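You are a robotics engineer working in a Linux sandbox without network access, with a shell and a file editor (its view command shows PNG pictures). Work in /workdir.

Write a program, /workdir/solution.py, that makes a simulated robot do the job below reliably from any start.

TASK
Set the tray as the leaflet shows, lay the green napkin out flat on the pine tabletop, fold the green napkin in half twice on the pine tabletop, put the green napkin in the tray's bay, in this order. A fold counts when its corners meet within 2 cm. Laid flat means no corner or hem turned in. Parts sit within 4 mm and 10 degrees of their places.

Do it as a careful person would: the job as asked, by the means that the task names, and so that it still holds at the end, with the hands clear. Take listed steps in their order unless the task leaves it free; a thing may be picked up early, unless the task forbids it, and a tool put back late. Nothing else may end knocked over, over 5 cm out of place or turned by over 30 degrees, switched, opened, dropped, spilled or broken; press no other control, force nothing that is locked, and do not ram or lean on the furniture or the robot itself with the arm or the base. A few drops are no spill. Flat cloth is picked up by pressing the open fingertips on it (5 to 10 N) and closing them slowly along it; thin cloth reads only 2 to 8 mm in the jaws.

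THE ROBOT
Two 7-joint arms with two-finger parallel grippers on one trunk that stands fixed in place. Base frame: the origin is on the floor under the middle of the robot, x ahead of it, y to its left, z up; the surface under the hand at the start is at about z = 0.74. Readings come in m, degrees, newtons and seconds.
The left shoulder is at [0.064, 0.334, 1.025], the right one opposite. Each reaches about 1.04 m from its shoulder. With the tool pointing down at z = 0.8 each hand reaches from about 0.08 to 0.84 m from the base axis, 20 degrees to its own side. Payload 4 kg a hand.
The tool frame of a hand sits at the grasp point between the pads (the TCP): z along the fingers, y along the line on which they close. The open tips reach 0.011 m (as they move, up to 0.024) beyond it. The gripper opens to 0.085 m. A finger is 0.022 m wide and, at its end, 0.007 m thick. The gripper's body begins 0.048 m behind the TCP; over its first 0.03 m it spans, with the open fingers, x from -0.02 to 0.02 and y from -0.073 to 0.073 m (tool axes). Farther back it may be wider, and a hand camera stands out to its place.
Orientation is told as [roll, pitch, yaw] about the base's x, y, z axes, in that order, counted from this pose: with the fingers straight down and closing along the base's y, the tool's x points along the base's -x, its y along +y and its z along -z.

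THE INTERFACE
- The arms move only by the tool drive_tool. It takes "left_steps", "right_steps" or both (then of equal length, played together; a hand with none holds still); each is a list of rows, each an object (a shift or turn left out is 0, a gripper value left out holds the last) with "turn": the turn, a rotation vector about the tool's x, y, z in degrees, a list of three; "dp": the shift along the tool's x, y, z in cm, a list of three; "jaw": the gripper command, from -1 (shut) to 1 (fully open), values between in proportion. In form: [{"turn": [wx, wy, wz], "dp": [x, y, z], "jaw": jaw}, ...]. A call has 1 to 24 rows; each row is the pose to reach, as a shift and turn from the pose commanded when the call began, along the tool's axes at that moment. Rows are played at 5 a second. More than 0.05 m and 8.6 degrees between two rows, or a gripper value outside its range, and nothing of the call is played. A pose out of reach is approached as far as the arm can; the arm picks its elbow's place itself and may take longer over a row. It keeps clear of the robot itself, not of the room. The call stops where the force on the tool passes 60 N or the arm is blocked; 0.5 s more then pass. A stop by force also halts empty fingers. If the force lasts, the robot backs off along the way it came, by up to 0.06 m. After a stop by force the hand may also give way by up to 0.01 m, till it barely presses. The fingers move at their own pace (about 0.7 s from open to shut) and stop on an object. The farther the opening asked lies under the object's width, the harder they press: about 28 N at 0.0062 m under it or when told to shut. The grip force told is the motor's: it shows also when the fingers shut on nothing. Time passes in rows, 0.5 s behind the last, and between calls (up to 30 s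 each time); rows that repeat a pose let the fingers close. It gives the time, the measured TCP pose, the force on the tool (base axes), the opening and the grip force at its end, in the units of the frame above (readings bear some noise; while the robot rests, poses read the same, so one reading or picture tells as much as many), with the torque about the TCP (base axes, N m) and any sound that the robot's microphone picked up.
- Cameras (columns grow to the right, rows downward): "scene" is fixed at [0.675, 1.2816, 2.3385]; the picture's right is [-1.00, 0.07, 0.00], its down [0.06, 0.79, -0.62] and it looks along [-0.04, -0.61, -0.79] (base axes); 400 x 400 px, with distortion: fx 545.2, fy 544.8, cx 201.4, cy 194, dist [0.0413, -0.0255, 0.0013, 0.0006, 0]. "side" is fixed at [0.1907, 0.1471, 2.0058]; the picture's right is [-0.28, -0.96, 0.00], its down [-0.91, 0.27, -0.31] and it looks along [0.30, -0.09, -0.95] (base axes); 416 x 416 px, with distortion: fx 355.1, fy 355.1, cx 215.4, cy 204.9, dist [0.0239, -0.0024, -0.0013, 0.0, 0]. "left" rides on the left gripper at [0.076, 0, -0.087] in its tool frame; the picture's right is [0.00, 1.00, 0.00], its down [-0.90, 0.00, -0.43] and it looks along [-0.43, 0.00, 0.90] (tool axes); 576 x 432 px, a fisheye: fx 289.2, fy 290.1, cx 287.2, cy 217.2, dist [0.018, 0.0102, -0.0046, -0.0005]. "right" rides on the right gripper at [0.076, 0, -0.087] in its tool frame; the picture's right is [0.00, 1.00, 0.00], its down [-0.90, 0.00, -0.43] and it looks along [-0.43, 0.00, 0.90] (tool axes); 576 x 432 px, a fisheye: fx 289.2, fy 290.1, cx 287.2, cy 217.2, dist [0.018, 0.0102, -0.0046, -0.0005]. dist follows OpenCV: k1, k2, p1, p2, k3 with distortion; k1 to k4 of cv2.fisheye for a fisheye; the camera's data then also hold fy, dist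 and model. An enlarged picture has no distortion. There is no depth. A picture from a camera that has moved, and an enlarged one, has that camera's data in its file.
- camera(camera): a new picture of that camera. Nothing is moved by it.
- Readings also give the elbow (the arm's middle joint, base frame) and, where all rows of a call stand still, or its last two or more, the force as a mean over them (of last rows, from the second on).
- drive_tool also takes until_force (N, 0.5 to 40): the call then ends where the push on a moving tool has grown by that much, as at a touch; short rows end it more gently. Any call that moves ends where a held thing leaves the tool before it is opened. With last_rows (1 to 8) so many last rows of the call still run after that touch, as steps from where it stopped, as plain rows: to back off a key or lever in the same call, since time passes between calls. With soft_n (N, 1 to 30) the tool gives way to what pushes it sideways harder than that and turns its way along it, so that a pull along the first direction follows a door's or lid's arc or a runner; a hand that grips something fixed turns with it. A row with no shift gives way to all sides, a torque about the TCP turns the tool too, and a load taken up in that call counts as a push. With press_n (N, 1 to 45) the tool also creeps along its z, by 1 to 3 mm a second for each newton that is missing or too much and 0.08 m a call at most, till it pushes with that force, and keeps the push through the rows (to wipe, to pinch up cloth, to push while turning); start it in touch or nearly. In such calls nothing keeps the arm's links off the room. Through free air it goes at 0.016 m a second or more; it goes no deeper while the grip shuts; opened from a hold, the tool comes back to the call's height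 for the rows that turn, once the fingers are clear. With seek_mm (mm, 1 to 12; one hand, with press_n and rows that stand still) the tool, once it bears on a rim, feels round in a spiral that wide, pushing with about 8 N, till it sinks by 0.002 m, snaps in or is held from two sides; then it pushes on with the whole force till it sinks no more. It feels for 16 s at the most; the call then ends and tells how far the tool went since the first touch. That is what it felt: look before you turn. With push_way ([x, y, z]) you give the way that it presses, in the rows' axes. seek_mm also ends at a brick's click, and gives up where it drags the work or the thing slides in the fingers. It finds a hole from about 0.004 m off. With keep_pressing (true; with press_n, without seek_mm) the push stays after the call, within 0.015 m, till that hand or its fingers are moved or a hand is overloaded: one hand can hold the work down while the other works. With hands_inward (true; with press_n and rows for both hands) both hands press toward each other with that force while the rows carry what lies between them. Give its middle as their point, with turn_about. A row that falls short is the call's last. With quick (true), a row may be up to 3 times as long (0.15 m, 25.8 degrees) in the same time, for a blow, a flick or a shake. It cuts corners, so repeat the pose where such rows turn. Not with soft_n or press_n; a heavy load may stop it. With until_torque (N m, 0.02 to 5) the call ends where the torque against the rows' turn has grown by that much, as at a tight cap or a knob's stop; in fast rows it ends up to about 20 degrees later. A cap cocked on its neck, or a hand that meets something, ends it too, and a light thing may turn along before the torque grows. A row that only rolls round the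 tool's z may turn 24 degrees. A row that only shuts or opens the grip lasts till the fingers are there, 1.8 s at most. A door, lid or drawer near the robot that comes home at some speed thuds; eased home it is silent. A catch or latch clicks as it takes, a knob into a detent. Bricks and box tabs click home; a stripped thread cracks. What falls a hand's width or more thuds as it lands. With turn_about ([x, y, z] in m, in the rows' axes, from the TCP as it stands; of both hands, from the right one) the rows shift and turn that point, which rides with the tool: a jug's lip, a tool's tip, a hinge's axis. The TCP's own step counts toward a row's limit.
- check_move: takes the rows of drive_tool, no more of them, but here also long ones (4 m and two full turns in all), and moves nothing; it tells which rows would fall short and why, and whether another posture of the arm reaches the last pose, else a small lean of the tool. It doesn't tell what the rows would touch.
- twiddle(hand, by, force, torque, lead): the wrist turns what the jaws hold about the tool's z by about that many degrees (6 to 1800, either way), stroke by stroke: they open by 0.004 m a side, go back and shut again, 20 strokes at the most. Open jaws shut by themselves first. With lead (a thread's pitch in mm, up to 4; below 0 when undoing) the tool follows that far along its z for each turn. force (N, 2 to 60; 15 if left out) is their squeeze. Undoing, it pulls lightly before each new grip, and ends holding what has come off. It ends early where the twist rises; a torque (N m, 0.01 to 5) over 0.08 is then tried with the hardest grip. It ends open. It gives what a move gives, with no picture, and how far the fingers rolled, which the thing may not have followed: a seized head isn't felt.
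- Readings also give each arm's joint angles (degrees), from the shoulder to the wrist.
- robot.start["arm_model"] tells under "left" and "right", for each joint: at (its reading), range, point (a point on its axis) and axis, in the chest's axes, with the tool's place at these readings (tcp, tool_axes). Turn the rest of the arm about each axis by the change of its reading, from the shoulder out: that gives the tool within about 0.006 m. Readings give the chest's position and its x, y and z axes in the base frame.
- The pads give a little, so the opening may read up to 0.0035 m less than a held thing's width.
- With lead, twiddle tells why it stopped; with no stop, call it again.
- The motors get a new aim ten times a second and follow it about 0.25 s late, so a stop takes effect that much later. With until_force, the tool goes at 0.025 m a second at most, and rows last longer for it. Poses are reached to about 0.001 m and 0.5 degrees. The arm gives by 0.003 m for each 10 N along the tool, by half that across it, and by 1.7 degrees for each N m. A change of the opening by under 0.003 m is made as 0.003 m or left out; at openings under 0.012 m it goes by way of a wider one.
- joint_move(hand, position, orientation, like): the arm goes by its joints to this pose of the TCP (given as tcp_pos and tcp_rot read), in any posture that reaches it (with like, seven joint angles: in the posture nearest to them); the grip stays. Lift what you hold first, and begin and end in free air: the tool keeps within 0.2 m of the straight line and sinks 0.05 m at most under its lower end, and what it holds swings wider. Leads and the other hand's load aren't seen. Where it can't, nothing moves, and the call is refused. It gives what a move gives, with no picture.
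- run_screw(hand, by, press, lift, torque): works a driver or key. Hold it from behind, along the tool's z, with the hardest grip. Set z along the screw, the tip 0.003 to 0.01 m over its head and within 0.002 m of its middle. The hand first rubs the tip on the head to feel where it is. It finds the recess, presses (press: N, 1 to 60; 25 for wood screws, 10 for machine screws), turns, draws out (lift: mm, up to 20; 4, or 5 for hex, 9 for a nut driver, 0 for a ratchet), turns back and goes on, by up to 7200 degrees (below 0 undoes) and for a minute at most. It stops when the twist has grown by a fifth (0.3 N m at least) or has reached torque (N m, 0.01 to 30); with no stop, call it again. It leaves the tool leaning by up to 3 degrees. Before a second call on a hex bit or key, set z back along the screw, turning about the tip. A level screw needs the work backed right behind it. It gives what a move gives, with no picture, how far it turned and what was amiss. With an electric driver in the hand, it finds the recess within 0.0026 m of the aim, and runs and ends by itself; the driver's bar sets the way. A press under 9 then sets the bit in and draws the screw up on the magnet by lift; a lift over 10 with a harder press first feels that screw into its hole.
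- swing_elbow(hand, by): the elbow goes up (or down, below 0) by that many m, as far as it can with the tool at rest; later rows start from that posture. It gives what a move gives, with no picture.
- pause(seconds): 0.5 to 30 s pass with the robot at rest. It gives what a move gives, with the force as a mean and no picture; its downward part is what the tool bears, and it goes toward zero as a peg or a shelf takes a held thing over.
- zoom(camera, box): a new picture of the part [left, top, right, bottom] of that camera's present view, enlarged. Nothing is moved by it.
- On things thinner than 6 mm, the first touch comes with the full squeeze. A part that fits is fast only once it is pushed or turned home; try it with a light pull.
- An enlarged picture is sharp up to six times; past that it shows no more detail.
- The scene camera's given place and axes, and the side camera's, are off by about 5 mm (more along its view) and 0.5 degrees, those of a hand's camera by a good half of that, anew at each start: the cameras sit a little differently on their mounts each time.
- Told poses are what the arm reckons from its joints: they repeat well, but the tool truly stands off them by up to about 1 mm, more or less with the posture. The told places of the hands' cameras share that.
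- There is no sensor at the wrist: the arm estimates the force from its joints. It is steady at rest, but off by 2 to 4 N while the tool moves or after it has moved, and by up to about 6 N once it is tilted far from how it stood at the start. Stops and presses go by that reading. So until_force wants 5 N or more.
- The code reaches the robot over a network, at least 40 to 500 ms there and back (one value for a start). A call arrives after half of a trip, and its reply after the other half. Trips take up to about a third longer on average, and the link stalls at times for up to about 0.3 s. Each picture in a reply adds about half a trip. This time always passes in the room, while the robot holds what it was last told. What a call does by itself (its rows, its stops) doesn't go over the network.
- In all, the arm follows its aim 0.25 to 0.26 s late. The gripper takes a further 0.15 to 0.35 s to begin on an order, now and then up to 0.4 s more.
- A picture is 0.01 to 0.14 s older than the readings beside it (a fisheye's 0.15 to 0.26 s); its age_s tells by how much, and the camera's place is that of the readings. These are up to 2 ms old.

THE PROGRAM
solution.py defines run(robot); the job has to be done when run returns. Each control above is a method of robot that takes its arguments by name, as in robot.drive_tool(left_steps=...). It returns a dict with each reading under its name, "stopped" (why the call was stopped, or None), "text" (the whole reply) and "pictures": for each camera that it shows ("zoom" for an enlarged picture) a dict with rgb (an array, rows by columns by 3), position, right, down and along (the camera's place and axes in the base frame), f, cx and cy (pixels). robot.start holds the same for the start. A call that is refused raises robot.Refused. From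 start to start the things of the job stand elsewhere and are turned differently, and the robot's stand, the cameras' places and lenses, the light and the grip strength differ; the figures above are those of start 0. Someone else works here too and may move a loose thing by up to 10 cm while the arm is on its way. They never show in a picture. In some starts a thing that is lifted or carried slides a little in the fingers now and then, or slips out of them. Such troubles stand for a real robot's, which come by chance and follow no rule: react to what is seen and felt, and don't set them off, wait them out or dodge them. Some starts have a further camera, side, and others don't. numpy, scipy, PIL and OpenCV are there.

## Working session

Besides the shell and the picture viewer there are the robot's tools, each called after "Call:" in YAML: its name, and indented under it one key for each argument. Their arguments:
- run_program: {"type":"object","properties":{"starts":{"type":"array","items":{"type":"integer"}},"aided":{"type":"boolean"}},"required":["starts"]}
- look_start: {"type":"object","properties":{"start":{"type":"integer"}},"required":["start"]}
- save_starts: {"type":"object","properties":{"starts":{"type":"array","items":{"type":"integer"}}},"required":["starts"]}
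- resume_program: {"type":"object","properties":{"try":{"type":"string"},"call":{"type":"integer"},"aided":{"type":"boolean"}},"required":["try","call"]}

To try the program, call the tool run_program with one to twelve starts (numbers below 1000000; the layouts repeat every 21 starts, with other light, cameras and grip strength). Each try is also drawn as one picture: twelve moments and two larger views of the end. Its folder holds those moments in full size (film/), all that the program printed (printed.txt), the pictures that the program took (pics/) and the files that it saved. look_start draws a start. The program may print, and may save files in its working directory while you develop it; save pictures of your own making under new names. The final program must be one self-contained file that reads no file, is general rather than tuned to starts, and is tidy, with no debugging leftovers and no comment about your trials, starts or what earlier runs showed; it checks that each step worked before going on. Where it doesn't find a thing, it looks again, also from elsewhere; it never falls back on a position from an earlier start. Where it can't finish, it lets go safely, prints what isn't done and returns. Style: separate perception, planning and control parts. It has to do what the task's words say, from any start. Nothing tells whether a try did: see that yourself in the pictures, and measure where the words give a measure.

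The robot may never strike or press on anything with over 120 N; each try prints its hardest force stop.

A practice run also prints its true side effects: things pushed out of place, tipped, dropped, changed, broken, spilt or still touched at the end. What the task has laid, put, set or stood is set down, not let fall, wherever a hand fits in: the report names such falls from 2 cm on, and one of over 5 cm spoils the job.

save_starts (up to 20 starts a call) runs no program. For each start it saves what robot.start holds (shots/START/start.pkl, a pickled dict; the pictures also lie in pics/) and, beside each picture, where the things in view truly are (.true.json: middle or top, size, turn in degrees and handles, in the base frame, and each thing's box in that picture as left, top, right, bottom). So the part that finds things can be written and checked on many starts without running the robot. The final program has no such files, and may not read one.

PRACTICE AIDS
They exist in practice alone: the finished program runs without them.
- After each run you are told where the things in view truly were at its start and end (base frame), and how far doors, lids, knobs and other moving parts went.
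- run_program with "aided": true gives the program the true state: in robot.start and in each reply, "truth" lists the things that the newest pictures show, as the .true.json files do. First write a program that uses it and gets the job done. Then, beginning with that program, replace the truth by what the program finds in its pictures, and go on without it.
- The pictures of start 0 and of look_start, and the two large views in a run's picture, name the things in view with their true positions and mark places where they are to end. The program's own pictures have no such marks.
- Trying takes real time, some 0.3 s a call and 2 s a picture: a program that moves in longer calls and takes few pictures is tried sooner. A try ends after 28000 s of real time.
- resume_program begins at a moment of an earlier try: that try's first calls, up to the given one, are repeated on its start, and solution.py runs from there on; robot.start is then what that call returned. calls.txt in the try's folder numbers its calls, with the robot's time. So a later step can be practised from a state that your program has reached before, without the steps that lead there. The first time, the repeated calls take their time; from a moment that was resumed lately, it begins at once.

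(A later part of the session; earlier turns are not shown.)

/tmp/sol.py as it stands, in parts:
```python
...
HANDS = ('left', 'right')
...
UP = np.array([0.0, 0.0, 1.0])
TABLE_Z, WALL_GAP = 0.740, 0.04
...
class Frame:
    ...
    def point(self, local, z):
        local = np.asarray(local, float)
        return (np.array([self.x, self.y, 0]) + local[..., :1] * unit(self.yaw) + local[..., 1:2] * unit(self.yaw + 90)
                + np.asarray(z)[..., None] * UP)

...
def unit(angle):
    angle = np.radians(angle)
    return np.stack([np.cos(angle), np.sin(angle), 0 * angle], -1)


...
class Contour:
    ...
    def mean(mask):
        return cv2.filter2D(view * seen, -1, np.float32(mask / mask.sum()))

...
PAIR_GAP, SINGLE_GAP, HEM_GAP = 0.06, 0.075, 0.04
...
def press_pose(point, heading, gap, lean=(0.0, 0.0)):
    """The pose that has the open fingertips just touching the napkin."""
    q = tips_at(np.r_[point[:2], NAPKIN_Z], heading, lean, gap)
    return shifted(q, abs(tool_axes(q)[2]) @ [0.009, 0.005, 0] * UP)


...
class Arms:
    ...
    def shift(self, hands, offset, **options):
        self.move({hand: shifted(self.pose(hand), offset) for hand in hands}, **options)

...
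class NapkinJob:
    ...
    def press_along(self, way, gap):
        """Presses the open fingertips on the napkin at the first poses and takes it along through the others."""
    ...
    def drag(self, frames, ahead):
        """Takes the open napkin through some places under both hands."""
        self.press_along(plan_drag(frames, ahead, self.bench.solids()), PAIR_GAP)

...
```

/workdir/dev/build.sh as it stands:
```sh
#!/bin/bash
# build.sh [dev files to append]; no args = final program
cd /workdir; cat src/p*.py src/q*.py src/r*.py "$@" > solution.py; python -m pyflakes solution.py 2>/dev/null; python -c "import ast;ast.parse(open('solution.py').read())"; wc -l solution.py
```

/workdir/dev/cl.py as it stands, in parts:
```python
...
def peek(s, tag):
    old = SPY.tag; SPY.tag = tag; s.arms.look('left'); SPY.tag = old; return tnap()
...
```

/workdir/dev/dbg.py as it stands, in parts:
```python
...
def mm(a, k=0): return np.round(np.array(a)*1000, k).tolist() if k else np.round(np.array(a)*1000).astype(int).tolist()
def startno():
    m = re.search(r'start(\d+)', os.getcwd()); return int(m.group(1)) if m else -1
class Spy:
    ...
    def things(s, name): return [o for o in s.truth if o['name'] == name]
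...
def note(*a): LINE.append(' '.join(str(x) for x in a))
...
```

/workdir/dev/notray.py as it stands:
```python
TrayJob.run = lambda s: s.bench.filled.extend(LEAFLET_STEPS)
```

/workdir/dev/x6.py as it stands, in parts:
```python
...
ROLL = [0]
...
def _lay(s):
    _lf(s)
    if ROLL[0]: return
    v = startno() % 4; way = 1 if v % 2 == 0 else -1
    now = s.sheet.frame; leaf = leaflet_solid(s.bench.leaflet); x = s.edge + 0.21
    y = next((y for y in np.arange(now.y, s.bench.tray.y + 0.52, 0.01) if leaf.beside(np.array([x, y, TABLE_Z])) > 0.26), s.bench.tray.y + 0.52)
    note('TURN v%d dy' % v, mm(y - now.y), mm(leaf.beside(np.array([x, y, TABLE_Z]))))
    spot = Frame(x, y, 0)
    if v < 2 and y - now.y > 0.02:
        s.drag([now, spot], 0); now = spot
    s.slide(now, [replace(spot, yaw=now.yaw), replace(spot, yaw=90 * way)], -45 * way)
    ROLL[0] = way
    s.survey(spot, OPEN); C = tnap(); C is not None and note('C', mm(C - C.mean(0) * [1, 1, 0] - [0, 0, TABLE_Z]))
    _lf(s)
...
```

```bash
cd /workdir/dev; timeout 500 python mock.py dbg.py cl.py notray.py x6.py 2>&1 | head -5 | cut -c1-400; cat mock.py | tail -25
```

```text
URN v3 dy -50 277 E151 | S [210, 300] 0 [350, 350] rag 0 ov [-35, -35] lay_flat k3 E160 | S [210, 300] 0 [350, 350] rag 0 ov [-35, -35] E206 | S [185, 350] 0 [350, 350] rag 0 ov [-10, -10] t45 n37
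first_fold k5 E207 | S [161, 350] 0 [350, 350] rag 0 ov [14, 14] cnr -14 cnr -14 E294 F 0 0 hem [2.0, 2.0]  cnr 245 cnr 245 FL dy 0.0 sk 0.0 cy 0.0 cs 0.0 J 53 -20 76 E349 | S [160, 350] 0 [175, 350] rag 0 ov [-73, -73] t86 n72
second_fold k12 E197 | S [210, 420] 0 [350, 175] rag 0 ov [-35, -35] E164 | S [158, 420] 0 [350, 175] rag 0 ov [17, 17] cnr -17 E326 F 0 0 hem [2.0, 2.0]  cnr 245 J 53 -20 76 E339 | S [160, 420] 0 [175, 175] rag 0 ov [-73, -73] t136 n109
put_in_bay k18 E177 | S [150, 420] 0 [175, 175] rag 0 ov [-62, -62] E160 | S [70, 420] 0 [175, 175] rag 0 ov [17, 17] cnr -17 E336 F 0 0 hem [2.0, 2.0]  J 53 -20 76 t195 n151
end t 195.5999999999999 cpu 3 elbow y -0.249
            A=Rot.from_euler('xyz',s.r[h+'_tcp_rot'],degrees=True).as_matrix()*[-1,1,-1]; pp,rr=np.zeros(3),Rot.identity()
            for row in rows:
                p,r=np.array(row['dp'])/100,Rot.from_rotvec(row['turn'],degrees=True)
                assert norm(p-pp)<.05 and np.degrees((rr.inv()*r).magnitude())<8.6,(p-pp,np.degrees((rr.inv()*r).magnitude())); pp,rr=p,r
            s.set(h,s.r[h+'_tcp_pos']+A@pp,A@rr.as_matrix())
            if 'jaw' in rows[-1]: g=(rows[-1]['jaw']+1)/2*.085; s.r[h+'_finger_gap']=max(g,.002); s.r[h+'_grasp_force']=28 if g==0 else 0
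        s.r['time']+=.5+.2*len(rows or k['left_steps']); return s.r
    def joint_move(s,hand,position,orientation,like): s.set(hand,position,Rot.from_euler('xyz',orientation,degrees=True).as_matrix()*[-1,1,-1]); return s.r
    def swing_elbow(s,**k): return s.r
    def camera(s,camera): return dict(s.r,pictures={camera:s.start['pictures'][camera]})
def fake(picture,centre,half,ne,yaw=0):
    L=inspect.currentframe().f_back.f_locals; size=L.get('size',QUARTERED if half>.1 else np.array([.02,.02])); f=Frame(*centre[:2],0)
    if half<.1: f=Frame(centre[0]-.01*L["ahead"],centre[1]-.01*SIDE[L["hand"]],0)
    if not FIRST: FIRST.append(1); f=Frame(centre[0],centre[1]-.05,20)
    c=box(size/2,[0])[:,:2]; o=np.vstack([np.linspace(a,b,300) for a,b in zip(c,np.roll(c,1,0))])
    return Sheet(f,size/2,f.point(o,0)[:,:2])
find_napkin=fake
def gb(s):
    s.tray=Frame(TX,TY,0); s.leaflet=Frame(TX+.2,TY-.09,0); s.near_edge=TX-.225; s.right_edge=TY-.43
    for h in HANDS: s.arms.reseat(h,REST[h])
Bench.get_bearings=gb; Bench.check_tray=lambda s,p,sp:True
if os.path.exists('/tmp/log.txt'): open('/tmp/log.txt','w')
for TX,TY in ((.495,-.22),(.645,-.02),(.595,-.07)):
    FIRST=[]; run(Mock())
sys.stdout.write(open('/tmp/log.txt').read().replace('\0','')[-2500:])
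```

Call:
run_program:
  starts: [2310,2311,2312,2313,2317,2318,2320,2322,2323,2324,2326,2329]
  aided: true

```text
start 2310: the program ran to its end; ended at 120 s after 58 calls; force stops 0; side effects: none; picture: runs/057_start2310/film.png
truly, at the start (base frame, m): copper cup middle [0.554, -0.364, 0.76], turned -65.0 degrees; copper cup middle [0.787, -0.336, 0.76], turned 67.0 degrees; salt shaker middle [0.378, -0.365, 0.769], turned -26.0 degrees; pepper shaker middle [0.375, -0.511, 0.769], turned -60.0 degrees; mini white pumpkin middle [0.466, -0.447, 0.76], turned -93.0 degrees; mini orange pumpkin middle [0.437, -0.367, 0.761], turned -81.0 degrees; thanks card middle [0.695, -0.387, 0.776], turned -85.0 degrees; votive candle middle [0.483, -0.529, 0.774], turned 29.0 degrees; votive candle middle [0.536, -0.445, 0.774], turned 42.0 degrees; green napkin middle [0.523, 0.171, 0.74], its own corners [[0.335, 0.346, 0.741], [0.351, -0.007, 0.741], [0.702, 0.003, 0.741], [0.686, 0.355, 0.741]], 100% lying open; pine tabletop top [0.64, 0.0, 0.74], turned -90.0 degrees; tray's bay top [0.484, -0.17, 0.748], turned -90.0 degrees; card block middle [0.695, -0.387, 0.748], turned -85.0 degrees; guest tray middle [0.545, -0.17, 0.753], turned -90.0 degrees
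truly, at the end (base frame, m): copper cup middle [0.554, -0.364, 0.76], turned -65.0 degrees; copper cup middle [0.787, -0.336, 0.76], turned 67.0 degrees; salt shaker middle [0.378, -0.365, 0.769], turned -26.0 degrees; pepper shaker middle [0.375, -0.511, 0.769], turned -60.0 degrees; mini white pumpkin middle [0.466, -0.447, 0.76], turned -93.0 degrees; mini orange pumpkin middle [0.437, -0.367, 0.761], turned -81.0 degrees; thanks card middle [0.695, -0.387, 0.776], turned -85.0 degrees; votive candle middle [0.483, -0.529, 0.774], turned 29.0 degrees; votive candle middle [0.536, -0.445, 0.774], turned 42.0 degrees; green napkin middle [0.528, 0.353, 0.744], its own corners [[0.307, 0.288, 0.741], [0.505, 0.16, 0.741], [0.744, 0.404, 0.741], [0.534, 0.551, 0.741]], 77% lying open; pine tabletop top [0.64, 0.0, 0.74], turned -90.0 degrees; tray's bay top [0.484, -0.17, 0.748], turned -90.0 degrees; guest tray middle [0.545, -0.17, 0.753], turned -90.0 degrees; tray leaflet middle [0.849, -0.05, 0.873], turned -90.0 degrees; card block middle [0.695, -0.387, 0.748], turned -85.0 degrees

start 2311: the program ran to its end; ended at 138 s after 61 calls; force stops 0; side effects: none; picture: runs/057_start2311/film.png
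truly, at the start (base frame, m): copper cup middle [0.538, -0.326, 0.76], turned -163.0 degrees; copper cup middle [0.67, -0.309, 0.76], turned -92.0 degrees; salt shaker middle [0.78, -0.417, 0.769], turned 62.0 degrees; pepper shaker middle [0.64, -0.226, 0.769], turned -43.0 degrees; mini white pumpkin middle [0.563, -0.245, 0.76], turned 74.0 degrees; mini orange pumpkin middle [0.453, -0.255, 0.761], turned -104.0 degrees; thanks card middle [0.784, -0.289, 0.776], turned -87.0 degrees; votive candle middle [0.454, -0.333, 0.774], turned 83.0 degrees; votive candle middle [0.469, -0.428, 0.774], turned 79.0 degrees; green napkin middle [0.61, 0.215, 0.741], its own corners [[0.467, 0.428, 0.741], [0.403, 0.08, 0.741], [0.747, 0.048, 0.781], [0.81, 0.354, 0.744]], 100% lying open; pine tabletop top [0.69, 0.1, 0.74], turned -90.0 degrees; tray's bay top [0.534, -0.07, 0.748], turned -90.0 degrees; guest tray middle [0.595, -0.07, 0.753], turned -90.0 degrees; card block middle [0.784, -0.289, 0.748], turned -87.0 degrees; tray leaflet middle [0.895, 0.105, 0.873], turned -90.0 degrees
truly, at the end (base frame, m): copper cup middle [0.538, -0.326, 0.76], turned -163.0 degrees; copper cup middle [0.67, -0.309, 0.76], turned -92.0 degrees; salt shaker middle [0.78, -0.417, 0.769], turned 62.0 degrees; pepper shaker middle [0.64, -0.226, 0.769], turned -43.0 degrees; mini white pumpkin middle [0.563, -0.245, 0.76], turned 74.0 degrees; mini orange pumpkin middle [0.453, -0.255, 0.761], turned -104.0 degrees; thanks card middle [0.784, -0.289, 0.776], turned -87.0 degrees; votive candle middle [0.454, -0.333, 0.774], turned 83.0 degrees; votive candle middle [0.469, -0.428, 0.774], turned 79.0 degrees; green napkin middle [0.573, 0.449, 0.746], its own corners [[0.482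, 0.618, 0.741], [0.376, 0.425, 0.741], [0.62, 0.263, 0.741], [0.768, 0.494, 0.741]], 67% lying open; pine tabletop top [0.69, 0.1, 0.74], turned -90.0 degrees; tray's bay top [0.534, -0.07, 0.748], turned -90.0 degrees; guest tray middle [0.595, -0.07, 0.753], turned -90.0 degrees; card block middle [0.784, -0.289, 0.748], turned -87.0 degrees; tray leaflet middle [0.895, 0.105, 0.873], turned -90.0 degrees

start 2312: the program ran to its end; ended at 161 s after 65 calls; force stops 0; side effects: none; picture: runs/057_start2312/film.png
truly, at the start (base frame, m): copper cup middle [0.647, -0.184, 0.76], turned 45.0 degrees; copper cup middle [0.679, -0.368, 0.76], turned 62.0 degrees; salt shaker middle [0.571, -0.277, 0.769], turned -19.0 degrees; pepper shaker middle [0.684, -0.274, 0.769], turned 87.0 degrees; mini white pumpkin middle [0.494, -0.308, 0.76], turned -145.0 degrees; mini orange pumpkin middle [0.513, -0.183, 0.761], turned -105.0 degrees; thanks card middle [0.868, -0.247, 0.776], turned -101.0 degrees; votive candle middle [0.728, -0.221, 0.774], turned -90.0 degrees; votive candle middle [0.491, -0.39, 0.774], turned -114.0 degrees; green napkin middle [0.645, 0.319, 0.74], its own corners [[0.477, 0.513, 0.741], [0.455, 0.16, 0.741], [0.805, 0.132, 0.741], [0.827, 0.484, 0.741]], 100% lying open; pine tabletop top [0.74, 0.15, 0.74], turned -90.0 degrees; tray's bay top [0.584, -0.02, 0.748], turned -90.0 degrees; guest tray middle [0.645, -0.02, 0.753], turned -90.0 degrees; card block middle [0.868, -0.247, 0.748], turned -101.0 degrees
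truly, at the end (base frame, m): copper cup middle [0.647, -0.184, 0.76], turned 45.0 degrees; copper cup middle [0.679, -0.368, 0.76], turned 62.0 degrees; salt shaker middle [0.571, -0.277, 0.769], turned -19.0 degrees; pepper shaker middle [0.684, -0.274, 0.769], turned 87.0 degrees; mini white pumpkin middle [0.494, -0.308, 0.76], turned -145.0 degrees; mini orange pumpkin middle [0.513, -0.183, 0.761], turned -105.0 degrees; thanks card middle [0.868, -0.247, 0.776], turned -101.0 degrees; votive candle middle [0.728, -0.221, 0.774], turned -90.0 degrees; votive candle middle [0.491, -0.39, 0.774], turned -114.0 degrees; green napkin middle [0.621, 0.459, 0.745], its own corners [[0.415, 0.463, 0.741], [0.575, 0.275, 0.741], [0.844, 0.468, 0.741], [0.563, 0.669, 0.741]], 76% lying open; pine tabletop top [0.74, 0.15, 0.74], turned -90.0 degrees; tray's bay top [0.584, -0.02, 0.748], turned -90.0 degrees; guest tray middle [0.645, -0.02, 0.753], turned -90.0 degrees; card block middle [0.868, -0.247, 0.748], turned -101.0 degrees; tray leaflet middle [0.949, 0.1, 0.873], turned -90.0 degrees

start 2313: the program ran to its end; ended at 118 s after 55 calls; force stops 0; side effects: none; picture: runs/057_start2313/film.png
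truly, at the start (base frame, m): copper cup middle [0.64, -0.374, 0.76], turned 73.0 degrees; copper cup middle [0.725, -0.388, 0.76], turned -166.0 degrees; salt shaker middle [0.552, -0.313, 0.769], turned 109.0 degrees; pepper shaker middle [0.511, -0.373, 0.769], turned -161.0 degrees; mini white pumpkin middle [0.642, -0.237, 0.76], turned 88.0 degrees; mini orange pumpkin middle [0.547, -0.222, 0.761], turned -93.0 degrees; thanks card middle [0.737, -0.262, 0.776], turned -110.0 degrees; votive candle middle [0.476, -0.278, 0.774], turned -119.0 degrees; votive candle middle [0.967, -0.247, 0.774], turned -9.0 degrees; green napkin middle [0.589, 0.268, 0.74], its own corners [[0.392, 0.416, 0.713], [0.443, 0.069, 0.741], [0.789, 0.125, 0.741], [0.726, 0.473, 0.741]], 100% lying open; pine tabletop top [0.74, 0.1, 0.74], turned -90.0 degrees; tray's bay top [0.584, -0.07, 0.748], turned -90.0 degrees; guest tray middle [0.645, -0.07, 0.753], turned -90.0 degrees; card block middle [0.737, -0.262, 0.748], turned -110.0 degrees
truly, at the end (base frame, m): copper cup middle [0.64, -0.374, 0.76], turned 73.0 degrees; copper cup middle [0.725, -0.388, 0.76], turned -166.0 degrees; salt shaker middle [0.552, -0.313, 0.769], turned 109.0 degrees; pepper shaker middle [0.511, -0.373, 0.769], turned -161.0 degrees; mini white pumpkin middle [0.642, -0.237, 0.76], turned 88.0 degrees; mini orange pumpkin middle [0.547, -0.222, 0.761], turned -93.0 degrees; thanks card middle [0.737, -0.262, 0.776], turned -110.0 degrees; votive candle middle [0.476, -0.278, 0.774], turned -119.0 degrees; votive candle middle [0.967, -0.247, 0.774], turned -9.0 degrees; green napkin middle [0.629, 0.431, 0.746], its own corners [[0.539, 0.597, 0.741], [0.436, 0.409, 0.741], [0.686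, 0.245, 0.741], [0.821, 0.463, 0.741]], 65% lying open; pine tabletop top [0.74, 0.1, 0.74], turned -90.0 degrees; tray's bay top [0.584, -0.07, 0.748], turned -90.0 degrees; guest tray middle [0.645, -0.07, 0.753], turned -90.0 degrees; card block middle [0.737, -0.262, 0.748], turned -110.0 degrees; tray leaflet middle [0.943, 0.053, 0.873], turned -89.0 degrees

start 2317: the program ran to its end; ended at 116 s after 55 calls; force stops 0; side effects: none; picture: runs/057_start2317/film.png
truly, at the start (base frame, m): copper cup middle [0.383, -0.336, 0.76], turned -115.0 degrees; copper cup middle [0.587, -0.254, 0.76], turned 168.0 degrees; salt shaker middle [0.516, -0.291, 0.769], turned 90.0 degrees; pepper shaker middle [0.454, -0.352, 0.769], turned -86.0 degrees; mini white pumpkin middle [0.367, -0.241, 0.76], turned 33.0 degrees; mini orange pumpkin middle [0.459, -0.267, 0.761], turned -92.0 degrees; thanks card middle [0.703, -0.28, 0.776], turned -91.0 degrees; votive candle middle [0.804, -0.21, 0.774], turned 124.0 degrees; votive candle middle [0.613, -0.352, 0.774], turned 24.0 degrees; green napkin middle [0.524, 0.246, 0.74], its own corners [[0.307, 0.384, 0.741], [0.387, 0.04, 0.748], [0.73, 0.113, 0.741], [0.65, 0.457, 0.741]], 100% lying open; pine tabletop top [0.64, 0.1, 0.74], turned -90.0 degrees; tray's bay top [0.484, -0.07, 0.748], turned -90.0 degrees; guest tray middle [0.545, -0.07, 0.753], turned -90.0 degrees; card block middle [0.703, -0.28, 0.748], turned -91.0 degrees
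truly, at the end (base frame, m): copper cup middle [0.383, -0.336, 0.76], turned -115.0 degrees; copper cup middle [0.587, -0.254, 0.76], turned 168.0 degrees; salt shaker middle [0.516, -0.291, 0.769], turned 90.0 degrees; pepper shaker middle [0.454, -0.352, 0.769], turned -86.0 degrees; mini white pumpkin middle [0.367, -0.241, 0.76], turned 33.0 degrees; mini orange pumpkin middle [0.459, -0.267, 0.761], turned -92.0 degrees; thanks card middle [0.703, -0.28, 0.776], turned -91.0 degrees; votive candle middle [0.804, -0.21, 0.774], turned 124.0 degrees; votive candle middle [0.613, -0.352, 0.774], turned 24.0 degrees; green napkin middle [0.507, 0.441, 0.749], its own corners [[0.431, 0.611, 0.741], [0.324, 0.414, 0.741], [0.548, 0.261, 0.741], [0.701, 0.452, 0.741]], 58% lying open; pine tabletop top [0.64, 0.1, 0.74], turned -90.0 degrees; tray's bay top [0.486, -0.06, 0.748], turned -93.0 degrees; guest tray middle [0.547, -0.063, 0.753], turned -93.0 degrees; card block middle [0.703, -0.28, 0.748], turned -91.0 degrees; tray leaflet middle [0.849, 0.05, 0.873], turned -90.0 degrees

start 2318: the program ran to its end; ended at 101 s after 47 calls; force stops 0; side effects: none; picture: runs/057_start2318/film.png
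truly, at the start (base frame, m): copper cup middle [0.455, -0.464, 0.76], turned 3.0 degrees; copper cup middle [0.443, -0.585, 0.76], turned 118.0 degrees; salt shaker middle [0.392, -0.513, 0.769], turned -170.0 degrees; pepper shaker middle [0.395, -0.379, 0.769], turned 76.0 degrees; mini white pumpkin middle [0.674, -0.585, 0.76], turned -112.0 degrees; mini orange pumpkin middle [0.477, -0.396, 0.761], turned -92.0 degrees; thanks card middle [0.758, -0.47, 0.776], turned -112.0 degrees; votive candle middle [0.84, -0.533, 0.774], turned 131.0 degrees; votive candle middle [0.58, -0.418, 0.774], turned -136.0 degrees; green napkin middle [0.551, 0.112, 0.74], its own corners [[0.465, 0.354, 0.741], [0.347, 0.034, 0.695], [0.631, -0.105, 0.763], [0.778, 0.198, 0.741]], 100% lying open; pine tabletop top [0.69, -0.05, 0.74], turned -90.0 degrees; tray's bay top [0.534, -0.22, 0.748], turned -90.0 degrees; guest tray middle [0.595, -0.22, 0.753], turned -90.0 degrees; card block middle [0.758, -0.47, 0.748], turned -112.0 degrees
truly, at the end (base frame, m): copper cup middle [0.455, -0.464, 0.76], turned 3.0 degrees; copper cup middle [0.443, -0.585, 0.76], turned 118.0 degrees; salt shaker middle [0.392, -0.513, 0.769], turned -170.0 degrees; pepper shaker middle [0.395, -0.379, 0.769], turned 76.0 degrees; mini white pumpkin middle [0.674, -0.585, 0.76], turned -112.0 degrees; mini orange pumpkin middle [0.477, -0.396, 0.761], turned -92.0 degrees; thanks card middle [0.758, -0.47, 0.776], turned -112.0 degrees; votive candle middle [0.84, -0.533, 0.774], turned 131.0 degrees; votive candle middle [0.58, -0.418, 0.774], turned -136.0 degrees; green napkin middle [0.58, 0.289, 0.744], its own corners [[0.354, 0.234, 0.74], [0.567, 0.092, 0.741], [0.791, 0.329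, 0.741], [0.59, 0.488, 0.741]], 75% lying open; pine tabletop top [0.69, -0.05, 0.74], turned -90.0 degrees; tray's bay top [0.534, -0.22, 0.748], turned -90.0 degrees; guest tray middle [0.595, -0.22, 0.753], turned -90.0 degrees; tray leaflet middle [0.893, -0.151, 0.873], turned -90.0 degrees

start 2320: the program ran to its end; ended at 121 s after 55 calls; force stops 0; side effects: none; picture: runs/057_start2320/film.png
truly, at the start (base frame, m): copper cup middle [0.397, -0.331, 0.76], turned 167.0 degrees; copper cup middle [0.792, -0.293, 0.76], turned 160.0 degrees; salt shaker middle [0.331, -0.376, 0.769], turned 50.0 degrees; pepper shaker middle [0.354, -0.221, 0.769], turned -115.0 degrees; mini white pumpkin middle [0.669, -0.36, 0.76], turned -26.0 degrees; mini orange pumpkin middle [0.487, -0.212, 0.761], turned -82.0 degrees; thanks card middle [0.693, -0.256, 0.776], turned -82.0 degrees; votive candle middle [0.567, -0.215, 0.774], turned -94.0 degrees; votive candle middle [0.424, -0.267, 0.774], turned -180.0 degrees; green napkin middle [0.455, 0.393, 0.74], its own corners [[0.33, 0.617, 0.741], [0.246, 0.276, 0.719], [0.573, 0.177, 0.741], [0.666, 0.518, 0.741]], 100% lying open; pine tabletop top [0.59, 0.15, 0.74], turned -90.0 degrees; tray's bay top [0.434, -0.02, 0.748], turned -90.0 degrees; guest tray middle [0.495, -0.02, 0.753], turned -90.0 degrees; card block middle [0.693, -0.256, 0.748], turned -82.0 degrees; tray leaflet middle [0.793, 0.101, 0.873], turned -91.0 degrees
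truly, at the end (base frame, m): copper cup middle [0.397, -0.331, 0.76], turned 167.0 degrees; copper cup middle [0.792, -0.293, 0.76], turned 160.0 degrees; salt shaker middle [0.331, -0.376, 0.769], turned 50.0 degrees; pepper shaker middle [0.354, -0.221, 0.769], turned -115.0 degrees; mini white pumpkin middle [0.669, -0.36, 0.76], turned -26.0 degrees; mini orange pumpkin middle [0.487, -0.212, 0.761], turned -82.0 degrees; thanks card middle [0.693, -0.256, 0.776], turned -82.0 degrees; votive candle middle [0.567, -0.215, 0.774], turned -94.0 degrees; votive candle middle [0.424, -0.267, 0.774], turned -180.0 degrees; green napkin middle [0.478, 0.484, 0.745], its own corners [[0.265, 0.488, 0.741], [0.428, 0.3, 0.741], [0.695, 0.49, 0.741], [0.487, 0.682, 0.741]], 72% lying open; pine tabletop top [0.59, 0.15, 0.74], turned -90.0 degrees; tray's bay top [0.434, -0.02, 0.748], turned -90.0 degrees; guest tray middle [0.495, -0.02, 0.753], turned -90.0 degrees; card block middle [0.693, -0.256, 0.748], turned -82.0 degrees; tray leaflet middle [0.793, 0.101, 0.873], turned -91.0 degrees

start 2322: the program ran to its end; ended at 151 s after 58 calls; force stops 0; side effects: none; picture: runs/057_start2322/film.png
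truly, at the start (base frame, m): copper cup middle [0.52, -0.454, 0.76], turned -143.0 degrees; copper cup middle [0.72, -0.371, 0.76], turned -10.0 degrees; salt shaker middle [0.535, -0.534, 0.769], turned 126.0 degrees; pepper shaker middle [0.333, -0.546, 0.769], turned -28.0 degrees; mini white pumpkin middle [0.335, -0.467, 0.76], turned 98.0 degrees; mini orange pumpkin middle [0.428, -0.431, 0.761], turned -106.0 degrees; thanks card middle [0.657, -0.466, 0.776], turned -90.0 degrees; votive candle middle [0.443, -0.577, 0.774], turned 81.0 degrees; votive candle middle [0.351, -0.399, 0.774], turned 75.0 degrees; green napkin middle [0.473, 0.181, 0.74], its own corners [[0.312, 0.381, 0.741], [0.277, 0.03, 0.741], [0.625, -0.012, 0.741], [0.661, 0.339, 0.741]], 100% lying open; pine tabletop top [0.59, -0.05, 0.74], turned -90.0 degrees; tray's bay top [0.434, -0.22, 0.748], turned -90.0 degrees; card block middle [0.657, -0.466, 0.748], turned -90.0 degrees; guest tray middle [0.495, -0.22, 0.753], turned -90.0 degrees
truly, at the end (base frame, m): copper cup middle [0.52, -0.454, 0.76], turned -143.0 degrees; copper cup middle [0.72, -0.371, 0.76], turned -10.0 degrees; salt shaker middle [0.535, -0.534, 0.769], turned 126.0 degrees; pepper shaker middle [0.333, -0.546, 0.769], turned -28.0 degrees; mini white pumpkin middle [0.335, -0.467, 0.76], turned 98.0 degrees; mini orange pumpkin middle [0.428, -0.431, 0.761], turned -106.0 degrees; thanks card middle [0.657, -0.466, 0.776], turned -90.0 degrees; votive candle middle [0.443, -0.577, 0.774], turned 81.0 degrees; votive candle middle [0.351, -0.399, 0.774], turned 75.0 degrees; green napkin middle [0.479, 0.3, 0.745], its own corners [[0.255, 0.289, 0.741], [0.442, 0.11, 0.741], [0.69, 0.319,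 0.741], [0.503, 0.493, 0.741]], 71% lying open; pine tabletop top [0.59, -0.05, 0.74], turned -90.0 degrees; tray's bay top [0.434, -0.22, 0.748], turned -90.0 degrees; guest tray middle [0.495, -0.22, 0.753], turned -90.0 degrees; tray leaflet middle [0.799, -0.1, 0.873], turned -90.0 degrees

start 2323: the program ran to its end; ended at 101 s after 48 calls; force stops 0; side effects: none; picture: runs/057_start2323/film.png
truly, at the start (base frame, m): copper cup middle [0.784, -0.321, 0.76], turned -102.0 degrees; copper cup middle [0.621, -0.323, 0.76], turned -176.0 degrees; salt shaker middle [0.567, -0.222, 0.769], turned -25.0 degrees; pepper shaker middle [0.4, -0.276, 0.769], turned -156.0 degrees; mini white pumpkin middle [0.394, -0.371, 0.76], turned 72.0 degrees; mini orange pumpkin middle [0.468, -0.265, 0.761], turned -83.0 degrees; thanks card middle [0.784, -0.198, 0.776], turned -126.0 degrees; votive candle middle [0.537, -0.283, 0.774], turned -179.0 degrees; votive candle middle [0.698, -0.379, 0.774], turned -86.0 degrees; green napkin middle [0.503, 0.274, 0.74], its own corners [[0.378, 0.499, 0.741], [0.296, 0.158, 0.717], [0.621, 0.059, 0.741], [0.715, 0.399, 0.741]], 100% lying open; pine tabletop top [0.64, 0.1, 0.74], turned -90.0 degrees; tray's bay top [0.484, -0.07, 0.748], turned -90.0 degrees; guest tray middle [0.545, -0.07, 0.753], turned -90.0 degrees; card block middle [0.784, -0.198, 0.748], turned -126.0 degrees
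truly, at the end (base frame, m): copper cup middle [0.784, -0.321, 0.76], turned -102.0 degrees; copper cup middle [0.621, -0.323, 0.76], turned -176.0 degrees; salt shaker middle [0.567, -0.222, 0.769], turned -25.0 degrees; pepper shaker middle [0.4, -0.276, 0.769], turned -156.0 degrees; mini white pumpkin middle [0.394, -0.371, 0.76], turned 72.0 degrees; mini orange pumpkin middle [0.468, -0.265, 0.761], turned -83.0 degrees; thanks card middle [0.784, -0.198, 0.776], turned -126.0 degrees; votive candle middle [0.537, -0.283, 0.774], turned -179.0 degrees; votive candle middle [0.698, -0.379, 0.774], turned -86.0 degrees; green napkin middle [0.517, 0.451, 0.746], its own corners [[0.444, 0.631, 0.741], [0.331, 0.418, 0.741], [0.493, 0.24, 0.741], [0.706, 0.515, 0.741]], 66% lying open; pine tabletop top [0.64, 0.1, 0.74], turned -90.0 degrees; tray's bay top [0.484, -0.07, 0.748], turned -90.0 degrees; guest tray middle [0.545, -0.07, 0.753], turned -90.0 degrees; card block middle [0.784, -0.198, 0.748], turned -126.0 degrees

start 2324: the program ran to its end; ended at 133 s after 66 calls; force stops 0; side effects: none; picture: runs/057_start2324/film.png
truly, at the start (base frame, m): copper cup middle [0.823, -0.339, 0.76], turned 17.0 degrees; copper cup middle [0.668, -0.323, 0.76], turned -154.0 degrees; salt shaker middle [0.458, -0.374, 0.769], turned 165.0 degrees; pepper shaker middle [0.538, -0.406, 0.769], turned 18.0 degrees; mini white pumpkin middle [0.583, -0.314, 0.76], turned -145.0 degrees; mini orange pumpkin middle [0.517, -0.301, 0.761], turned -81.0 degrees; thanks card middle [0.749, -0.302, 0.776], turned -96.0 degrees; votive candle middle [0.462, -0.507, 0.774], turned 23.0 degrees; votive candle middle [0.672, -0.415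, 0.774], turned 179.0 degrees; green napkin middle [0.616, 0.219, 0.74], its own corners [[0.488, 0.442, 0.741], [0.399, 0.1, 0.741], [0.737, 0.006, 0.741], [0.826, 0.347, 0.741]], 100% lying open; pine tabletop top [0.69, 0.05, 0.74], turned -90.0 degrees; tray's bay top [0.534, -0.12, 0.748], turned -90.0 degrees; guest tray middle [0.595, -0.12, 0.753], turned -90.0 degrees
truly, at the end (base frame, m): copper cup middle [0.823, -0.339, 0.76], turned 17.0 degrees; copper cup middle [0.668, -0.323, 0.76], turned -154.0 degrees; salt shaker middle [0.458, -0.374, 0.769], turned 165.0 degrees; pepper shaker middle [0.538, -0.406, 0.769], turned 18.0 degrees; mini white pumpkin middle [0.583, -0.314, 0.76], turned -145.0 degrees; mini orange pumpkin middle [0.517, -0.301, 0.761], turned -81.0 degrees; thanks card middle [0.749, -0.302, 0.776], turned -96.0 degrees; votive candle middle [0.462, -0.507, 0.774], turned 23.0 degrees; votive candle middle [0.672, -0.415, 0.774], turned 179.0 degrees; green napkin middle [0.584, 0.352, 0.746], its own corners [[0.362, 0.327, 0.741], [0.562, 0.163, 0.741], [0.787, 0.354, 0.741], [0.612, 0.549, 0.741]], 69% lying open; pine tabletop top [0.69, 0.05, 0.74], turned -90.0 degrees; tray's bay top [0.534, -0.12, 0.748], turned -90.0 degrees; guest tray middle [0.595, -0.12, 0.753], turned -90.0 degrees; card block middle [0.749, -0.302, 0.748], turned -96.0 degrees; tray leaflet middle [0.893, -0.025, 0.873], turned -91.0 degrees

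start 2326: the program ran to its end; ended at 120 s after 59 calls; force stops 0; side effects: none; picture: runs/057_start2326/film.png
truly, at the start (base frame, m): copper cup middle [0.711, -0.3, 0.76], turned -128.0 degrees; copper cup middle [0.347, -0.411, 0.76], turned -74.0 degrees; salt shaker middle [0.569, -0.274, 0.769], turned 119.0 degrees; pepper shaker middle [0.33, -0.316, 0.769], turned 64.0 degrees; mini white pumpkin middle [0.612, -0.423, 0.76], turned -25.0 degrees; mini orange pumpkin middle [0.409, -0.23, 0.761], turned -112.0 degrees; thanks card middle [0.646, -0.284, 0.776], turned -90.0 degrees; votive candle middle [0.466, -0.305, 0.774], turned 120.0 degrees; votive candle middle [0.454, -0.43, 0.774], turned 77.0 degrees; green napkin middle [0.483, 0.231, 0.741], its own corners [[0.34, 0.444, 0.741], [0.275, 0.097, 0.741], [0.617, 0.045, 0.77], [0.684, 0.372, 0.741]], 100% lying open; pine tabletop top [0.59, 0.1, 0.74], turned -90.0 degrees; tray's bay top [0.434, -0.07, 0.748], turned -90.0 degrees; tray leaflet middle [0.799, 0.05, 0.873], turned -90.0 degrees; guest tray middle [0.495, -0.07, 0.753], turned -90.0 degrees; card block middle [0.646, -0.284, 0.748], turned -90.0 degrees
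truly, at the end (base frame, m): copper cup middle [0.711, -0.3, 0.76], turned -128.0 degrees; copper cup middle [0.347, -0.411, 0.76], turned -74.0 degrees; salt shaker middle [0.569, -0.274, 0.769], turned 119.0 degrees; pepper shaker middle [0.33, -0.316, 0.769], turned 64.0 degrees; mini white pumpkin middle [0.612, -0.423, 0.76], turned -25.0 degrees; mini orange pumpkin middle [0.409, -0.23, 0.761], turned -112.0 degrees; thanks card middle [0.646, -0.284, 0.776], turned -90.0 degrees; votive candle middle [0.466, -0.305, 0.774], turned 120.0 degrees; votive candle middle [0.454, -0.43, 0.774], turned 77.0 degrees; green napkin middle [0.477, 0.405, 0.746], its own corners [[0.256, 0.376, 0.741], [0.429, 0.23, 0.741], [0.674, 0.364, 0.741], [0.522, 0.598, 0.741]], 69% lying open; pine tabletop top [0.59, 0.1, 0.74], turned -90.0 degrees; tray's bay top [0.434, -0.07, 0.748], turned -90.0 degrees; guest tray middle [0.495, -0.07, 0.753], turned -90.0 degrees; card block middle [0.646, -0.284, 0.748], turned -90.0 degrees; tray leaflet middle [0.799, 0.05, 0.873], turned -90.0 degrees

start 2329: the program ran to its end; ended at 147 s after 66 calls; force stops 0; side effects: none; picture: runs/057_start2329/film.png
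truly, at the start (base frame, m): copper cup middle [0.791, -0.226, 0.76], turned 154.0 degrees; copper cup middle [0.557, -0.357, 0.76], turned -96.0 degrees; salt shaker middle [0.382, -0.438, 0.769], turned -52.0 degrees; pepper shaker middle [0.405, -0.257, 0.769], turned 165.0 degrees; mini white pumpkin middle [0.456, -0.379, 0.76], turned -69.0 degrees; mini orange pumpkin middle [0.474, -0.301, 0.761], turned -79.0 degrees; thanks card middle [0.688, -0.255, 0.776], turned -51.0 degrees; votive candle middle [0.389, -0.314, 0.774], turned -90.0 degrees; votive candle middle [0.75, -0.395, 0.774], turned -143.0 degrees; green napkin middle [0.547, 0.24, 0.741], its own corners [[0.432, 0.469, 0.741], [0.324, 0.133, 0.741], [0.654, 0.045, 0.777], [0.764, 0.355, 0.741]], 100% lying open; pine tabletop top [0.64, 0.1, 0.74], turned -90.0 degrees; tray's bay top [0.484, -0.07, 0.748], turned -90.0 degrees; card block middle [0.688, -0.255, 0.748], turned -51.0 degrees; guest tray middle [0.545, -0.07, 0.753], turned -90.0 degrees
truly, at the end (base frame, m): copper cup middle [0.791, -0.226, 0.76], turned 154.0 degrees; copper cup middle [0.557, -0.357, 0.76], turned -96.0 degrees; salt shaker middle [0.382, -0.438, 0.769], turned -52.0 degrees; pepper shaker middle [0.405, -0.257, 0.769], turned 165.0 degrees; mini white pumpkin middle [0.456, -0.379, 0.76], turned -69.0 degrees; mini orange pumpkin middle [0.474, -0.301, 0.761], turned -79.0 degrees; thanks card middle [0.688, -0.255, 0.776], turned -51.0 degrees; votive candle middle [0.389, -0.314, 0.774], turned -90.0 degrees; votive candle middle [0.75, -0.395, 0.774], turned -143.0 degrees; green napkin middle [0.527, 0.413, 0.746], its own corners [[0.438, 0.583, 0.741], [0.323, 0.409, 0.741], [0.587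, 0.227, 0.741], [0.725, 0.434, 0.741]], 68% lying open; pine tabletop top [0.64, 0.1, 0.74], turned -90.0 degrees; tray's bay top [0.484, -0.07, 0.748], turned -90.0 degrees; guest tray middle [0.545, -0.07, 0.753], turned -90.0 degrees; card block middle [0.688, -0.255, 0.748], turned -51.0 degrees; tray leaflet middle [0.842, 0.037, 0.873], turned -91.0 degrees
```

```bash
cd /workdir
python - <<'E'
s=open('dev/x6.py').read()
a=s.index("    if v < 2 and y - now.y"); b=s.index("    ROLL[0] = way")
s=s[:a]+'''    way = 1
    if y - now.y > 0.02: s.drag([now, spot], 0)
    else: spot = replace(now, yaw=0)
    for r in ((0.18, 0.14) if startno() % 2 else (0.13, 0.13)):
        c = spot.point((0, 0), 0)
        s.press_along([{'left': press_pose(c + r * unit(a), a, PAIR_GAP, 5 * unit(a)), 'right': press_pose(c - r * unit(a), a, PAIR_GAP, -25 * unit(a))} for a in np.linspace(45, 90, 4)], PAIR_GAP)
        s.arms.shift(HANDS, 0.05 * UP); C = peek(s, 'mid'); C is not None and note('M', mm(C - C.mean(0) * [1, 1, 0] - [0, 0, TABLE_Z]), SPY.things('green napkin')[0].get('top_z'))
'''+s[b:]
open('dev/x6.py','w').write(s)
E
dev/build.sh dev/dbg.py dev/cl.py dev/notray.py dev/x6.py; cd dev; timeout 500 python mock.py dbg.py cl.py notray.py x6.py 2>&1 | grep -c Traceback
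```

```text
2200 solution.py
0
```

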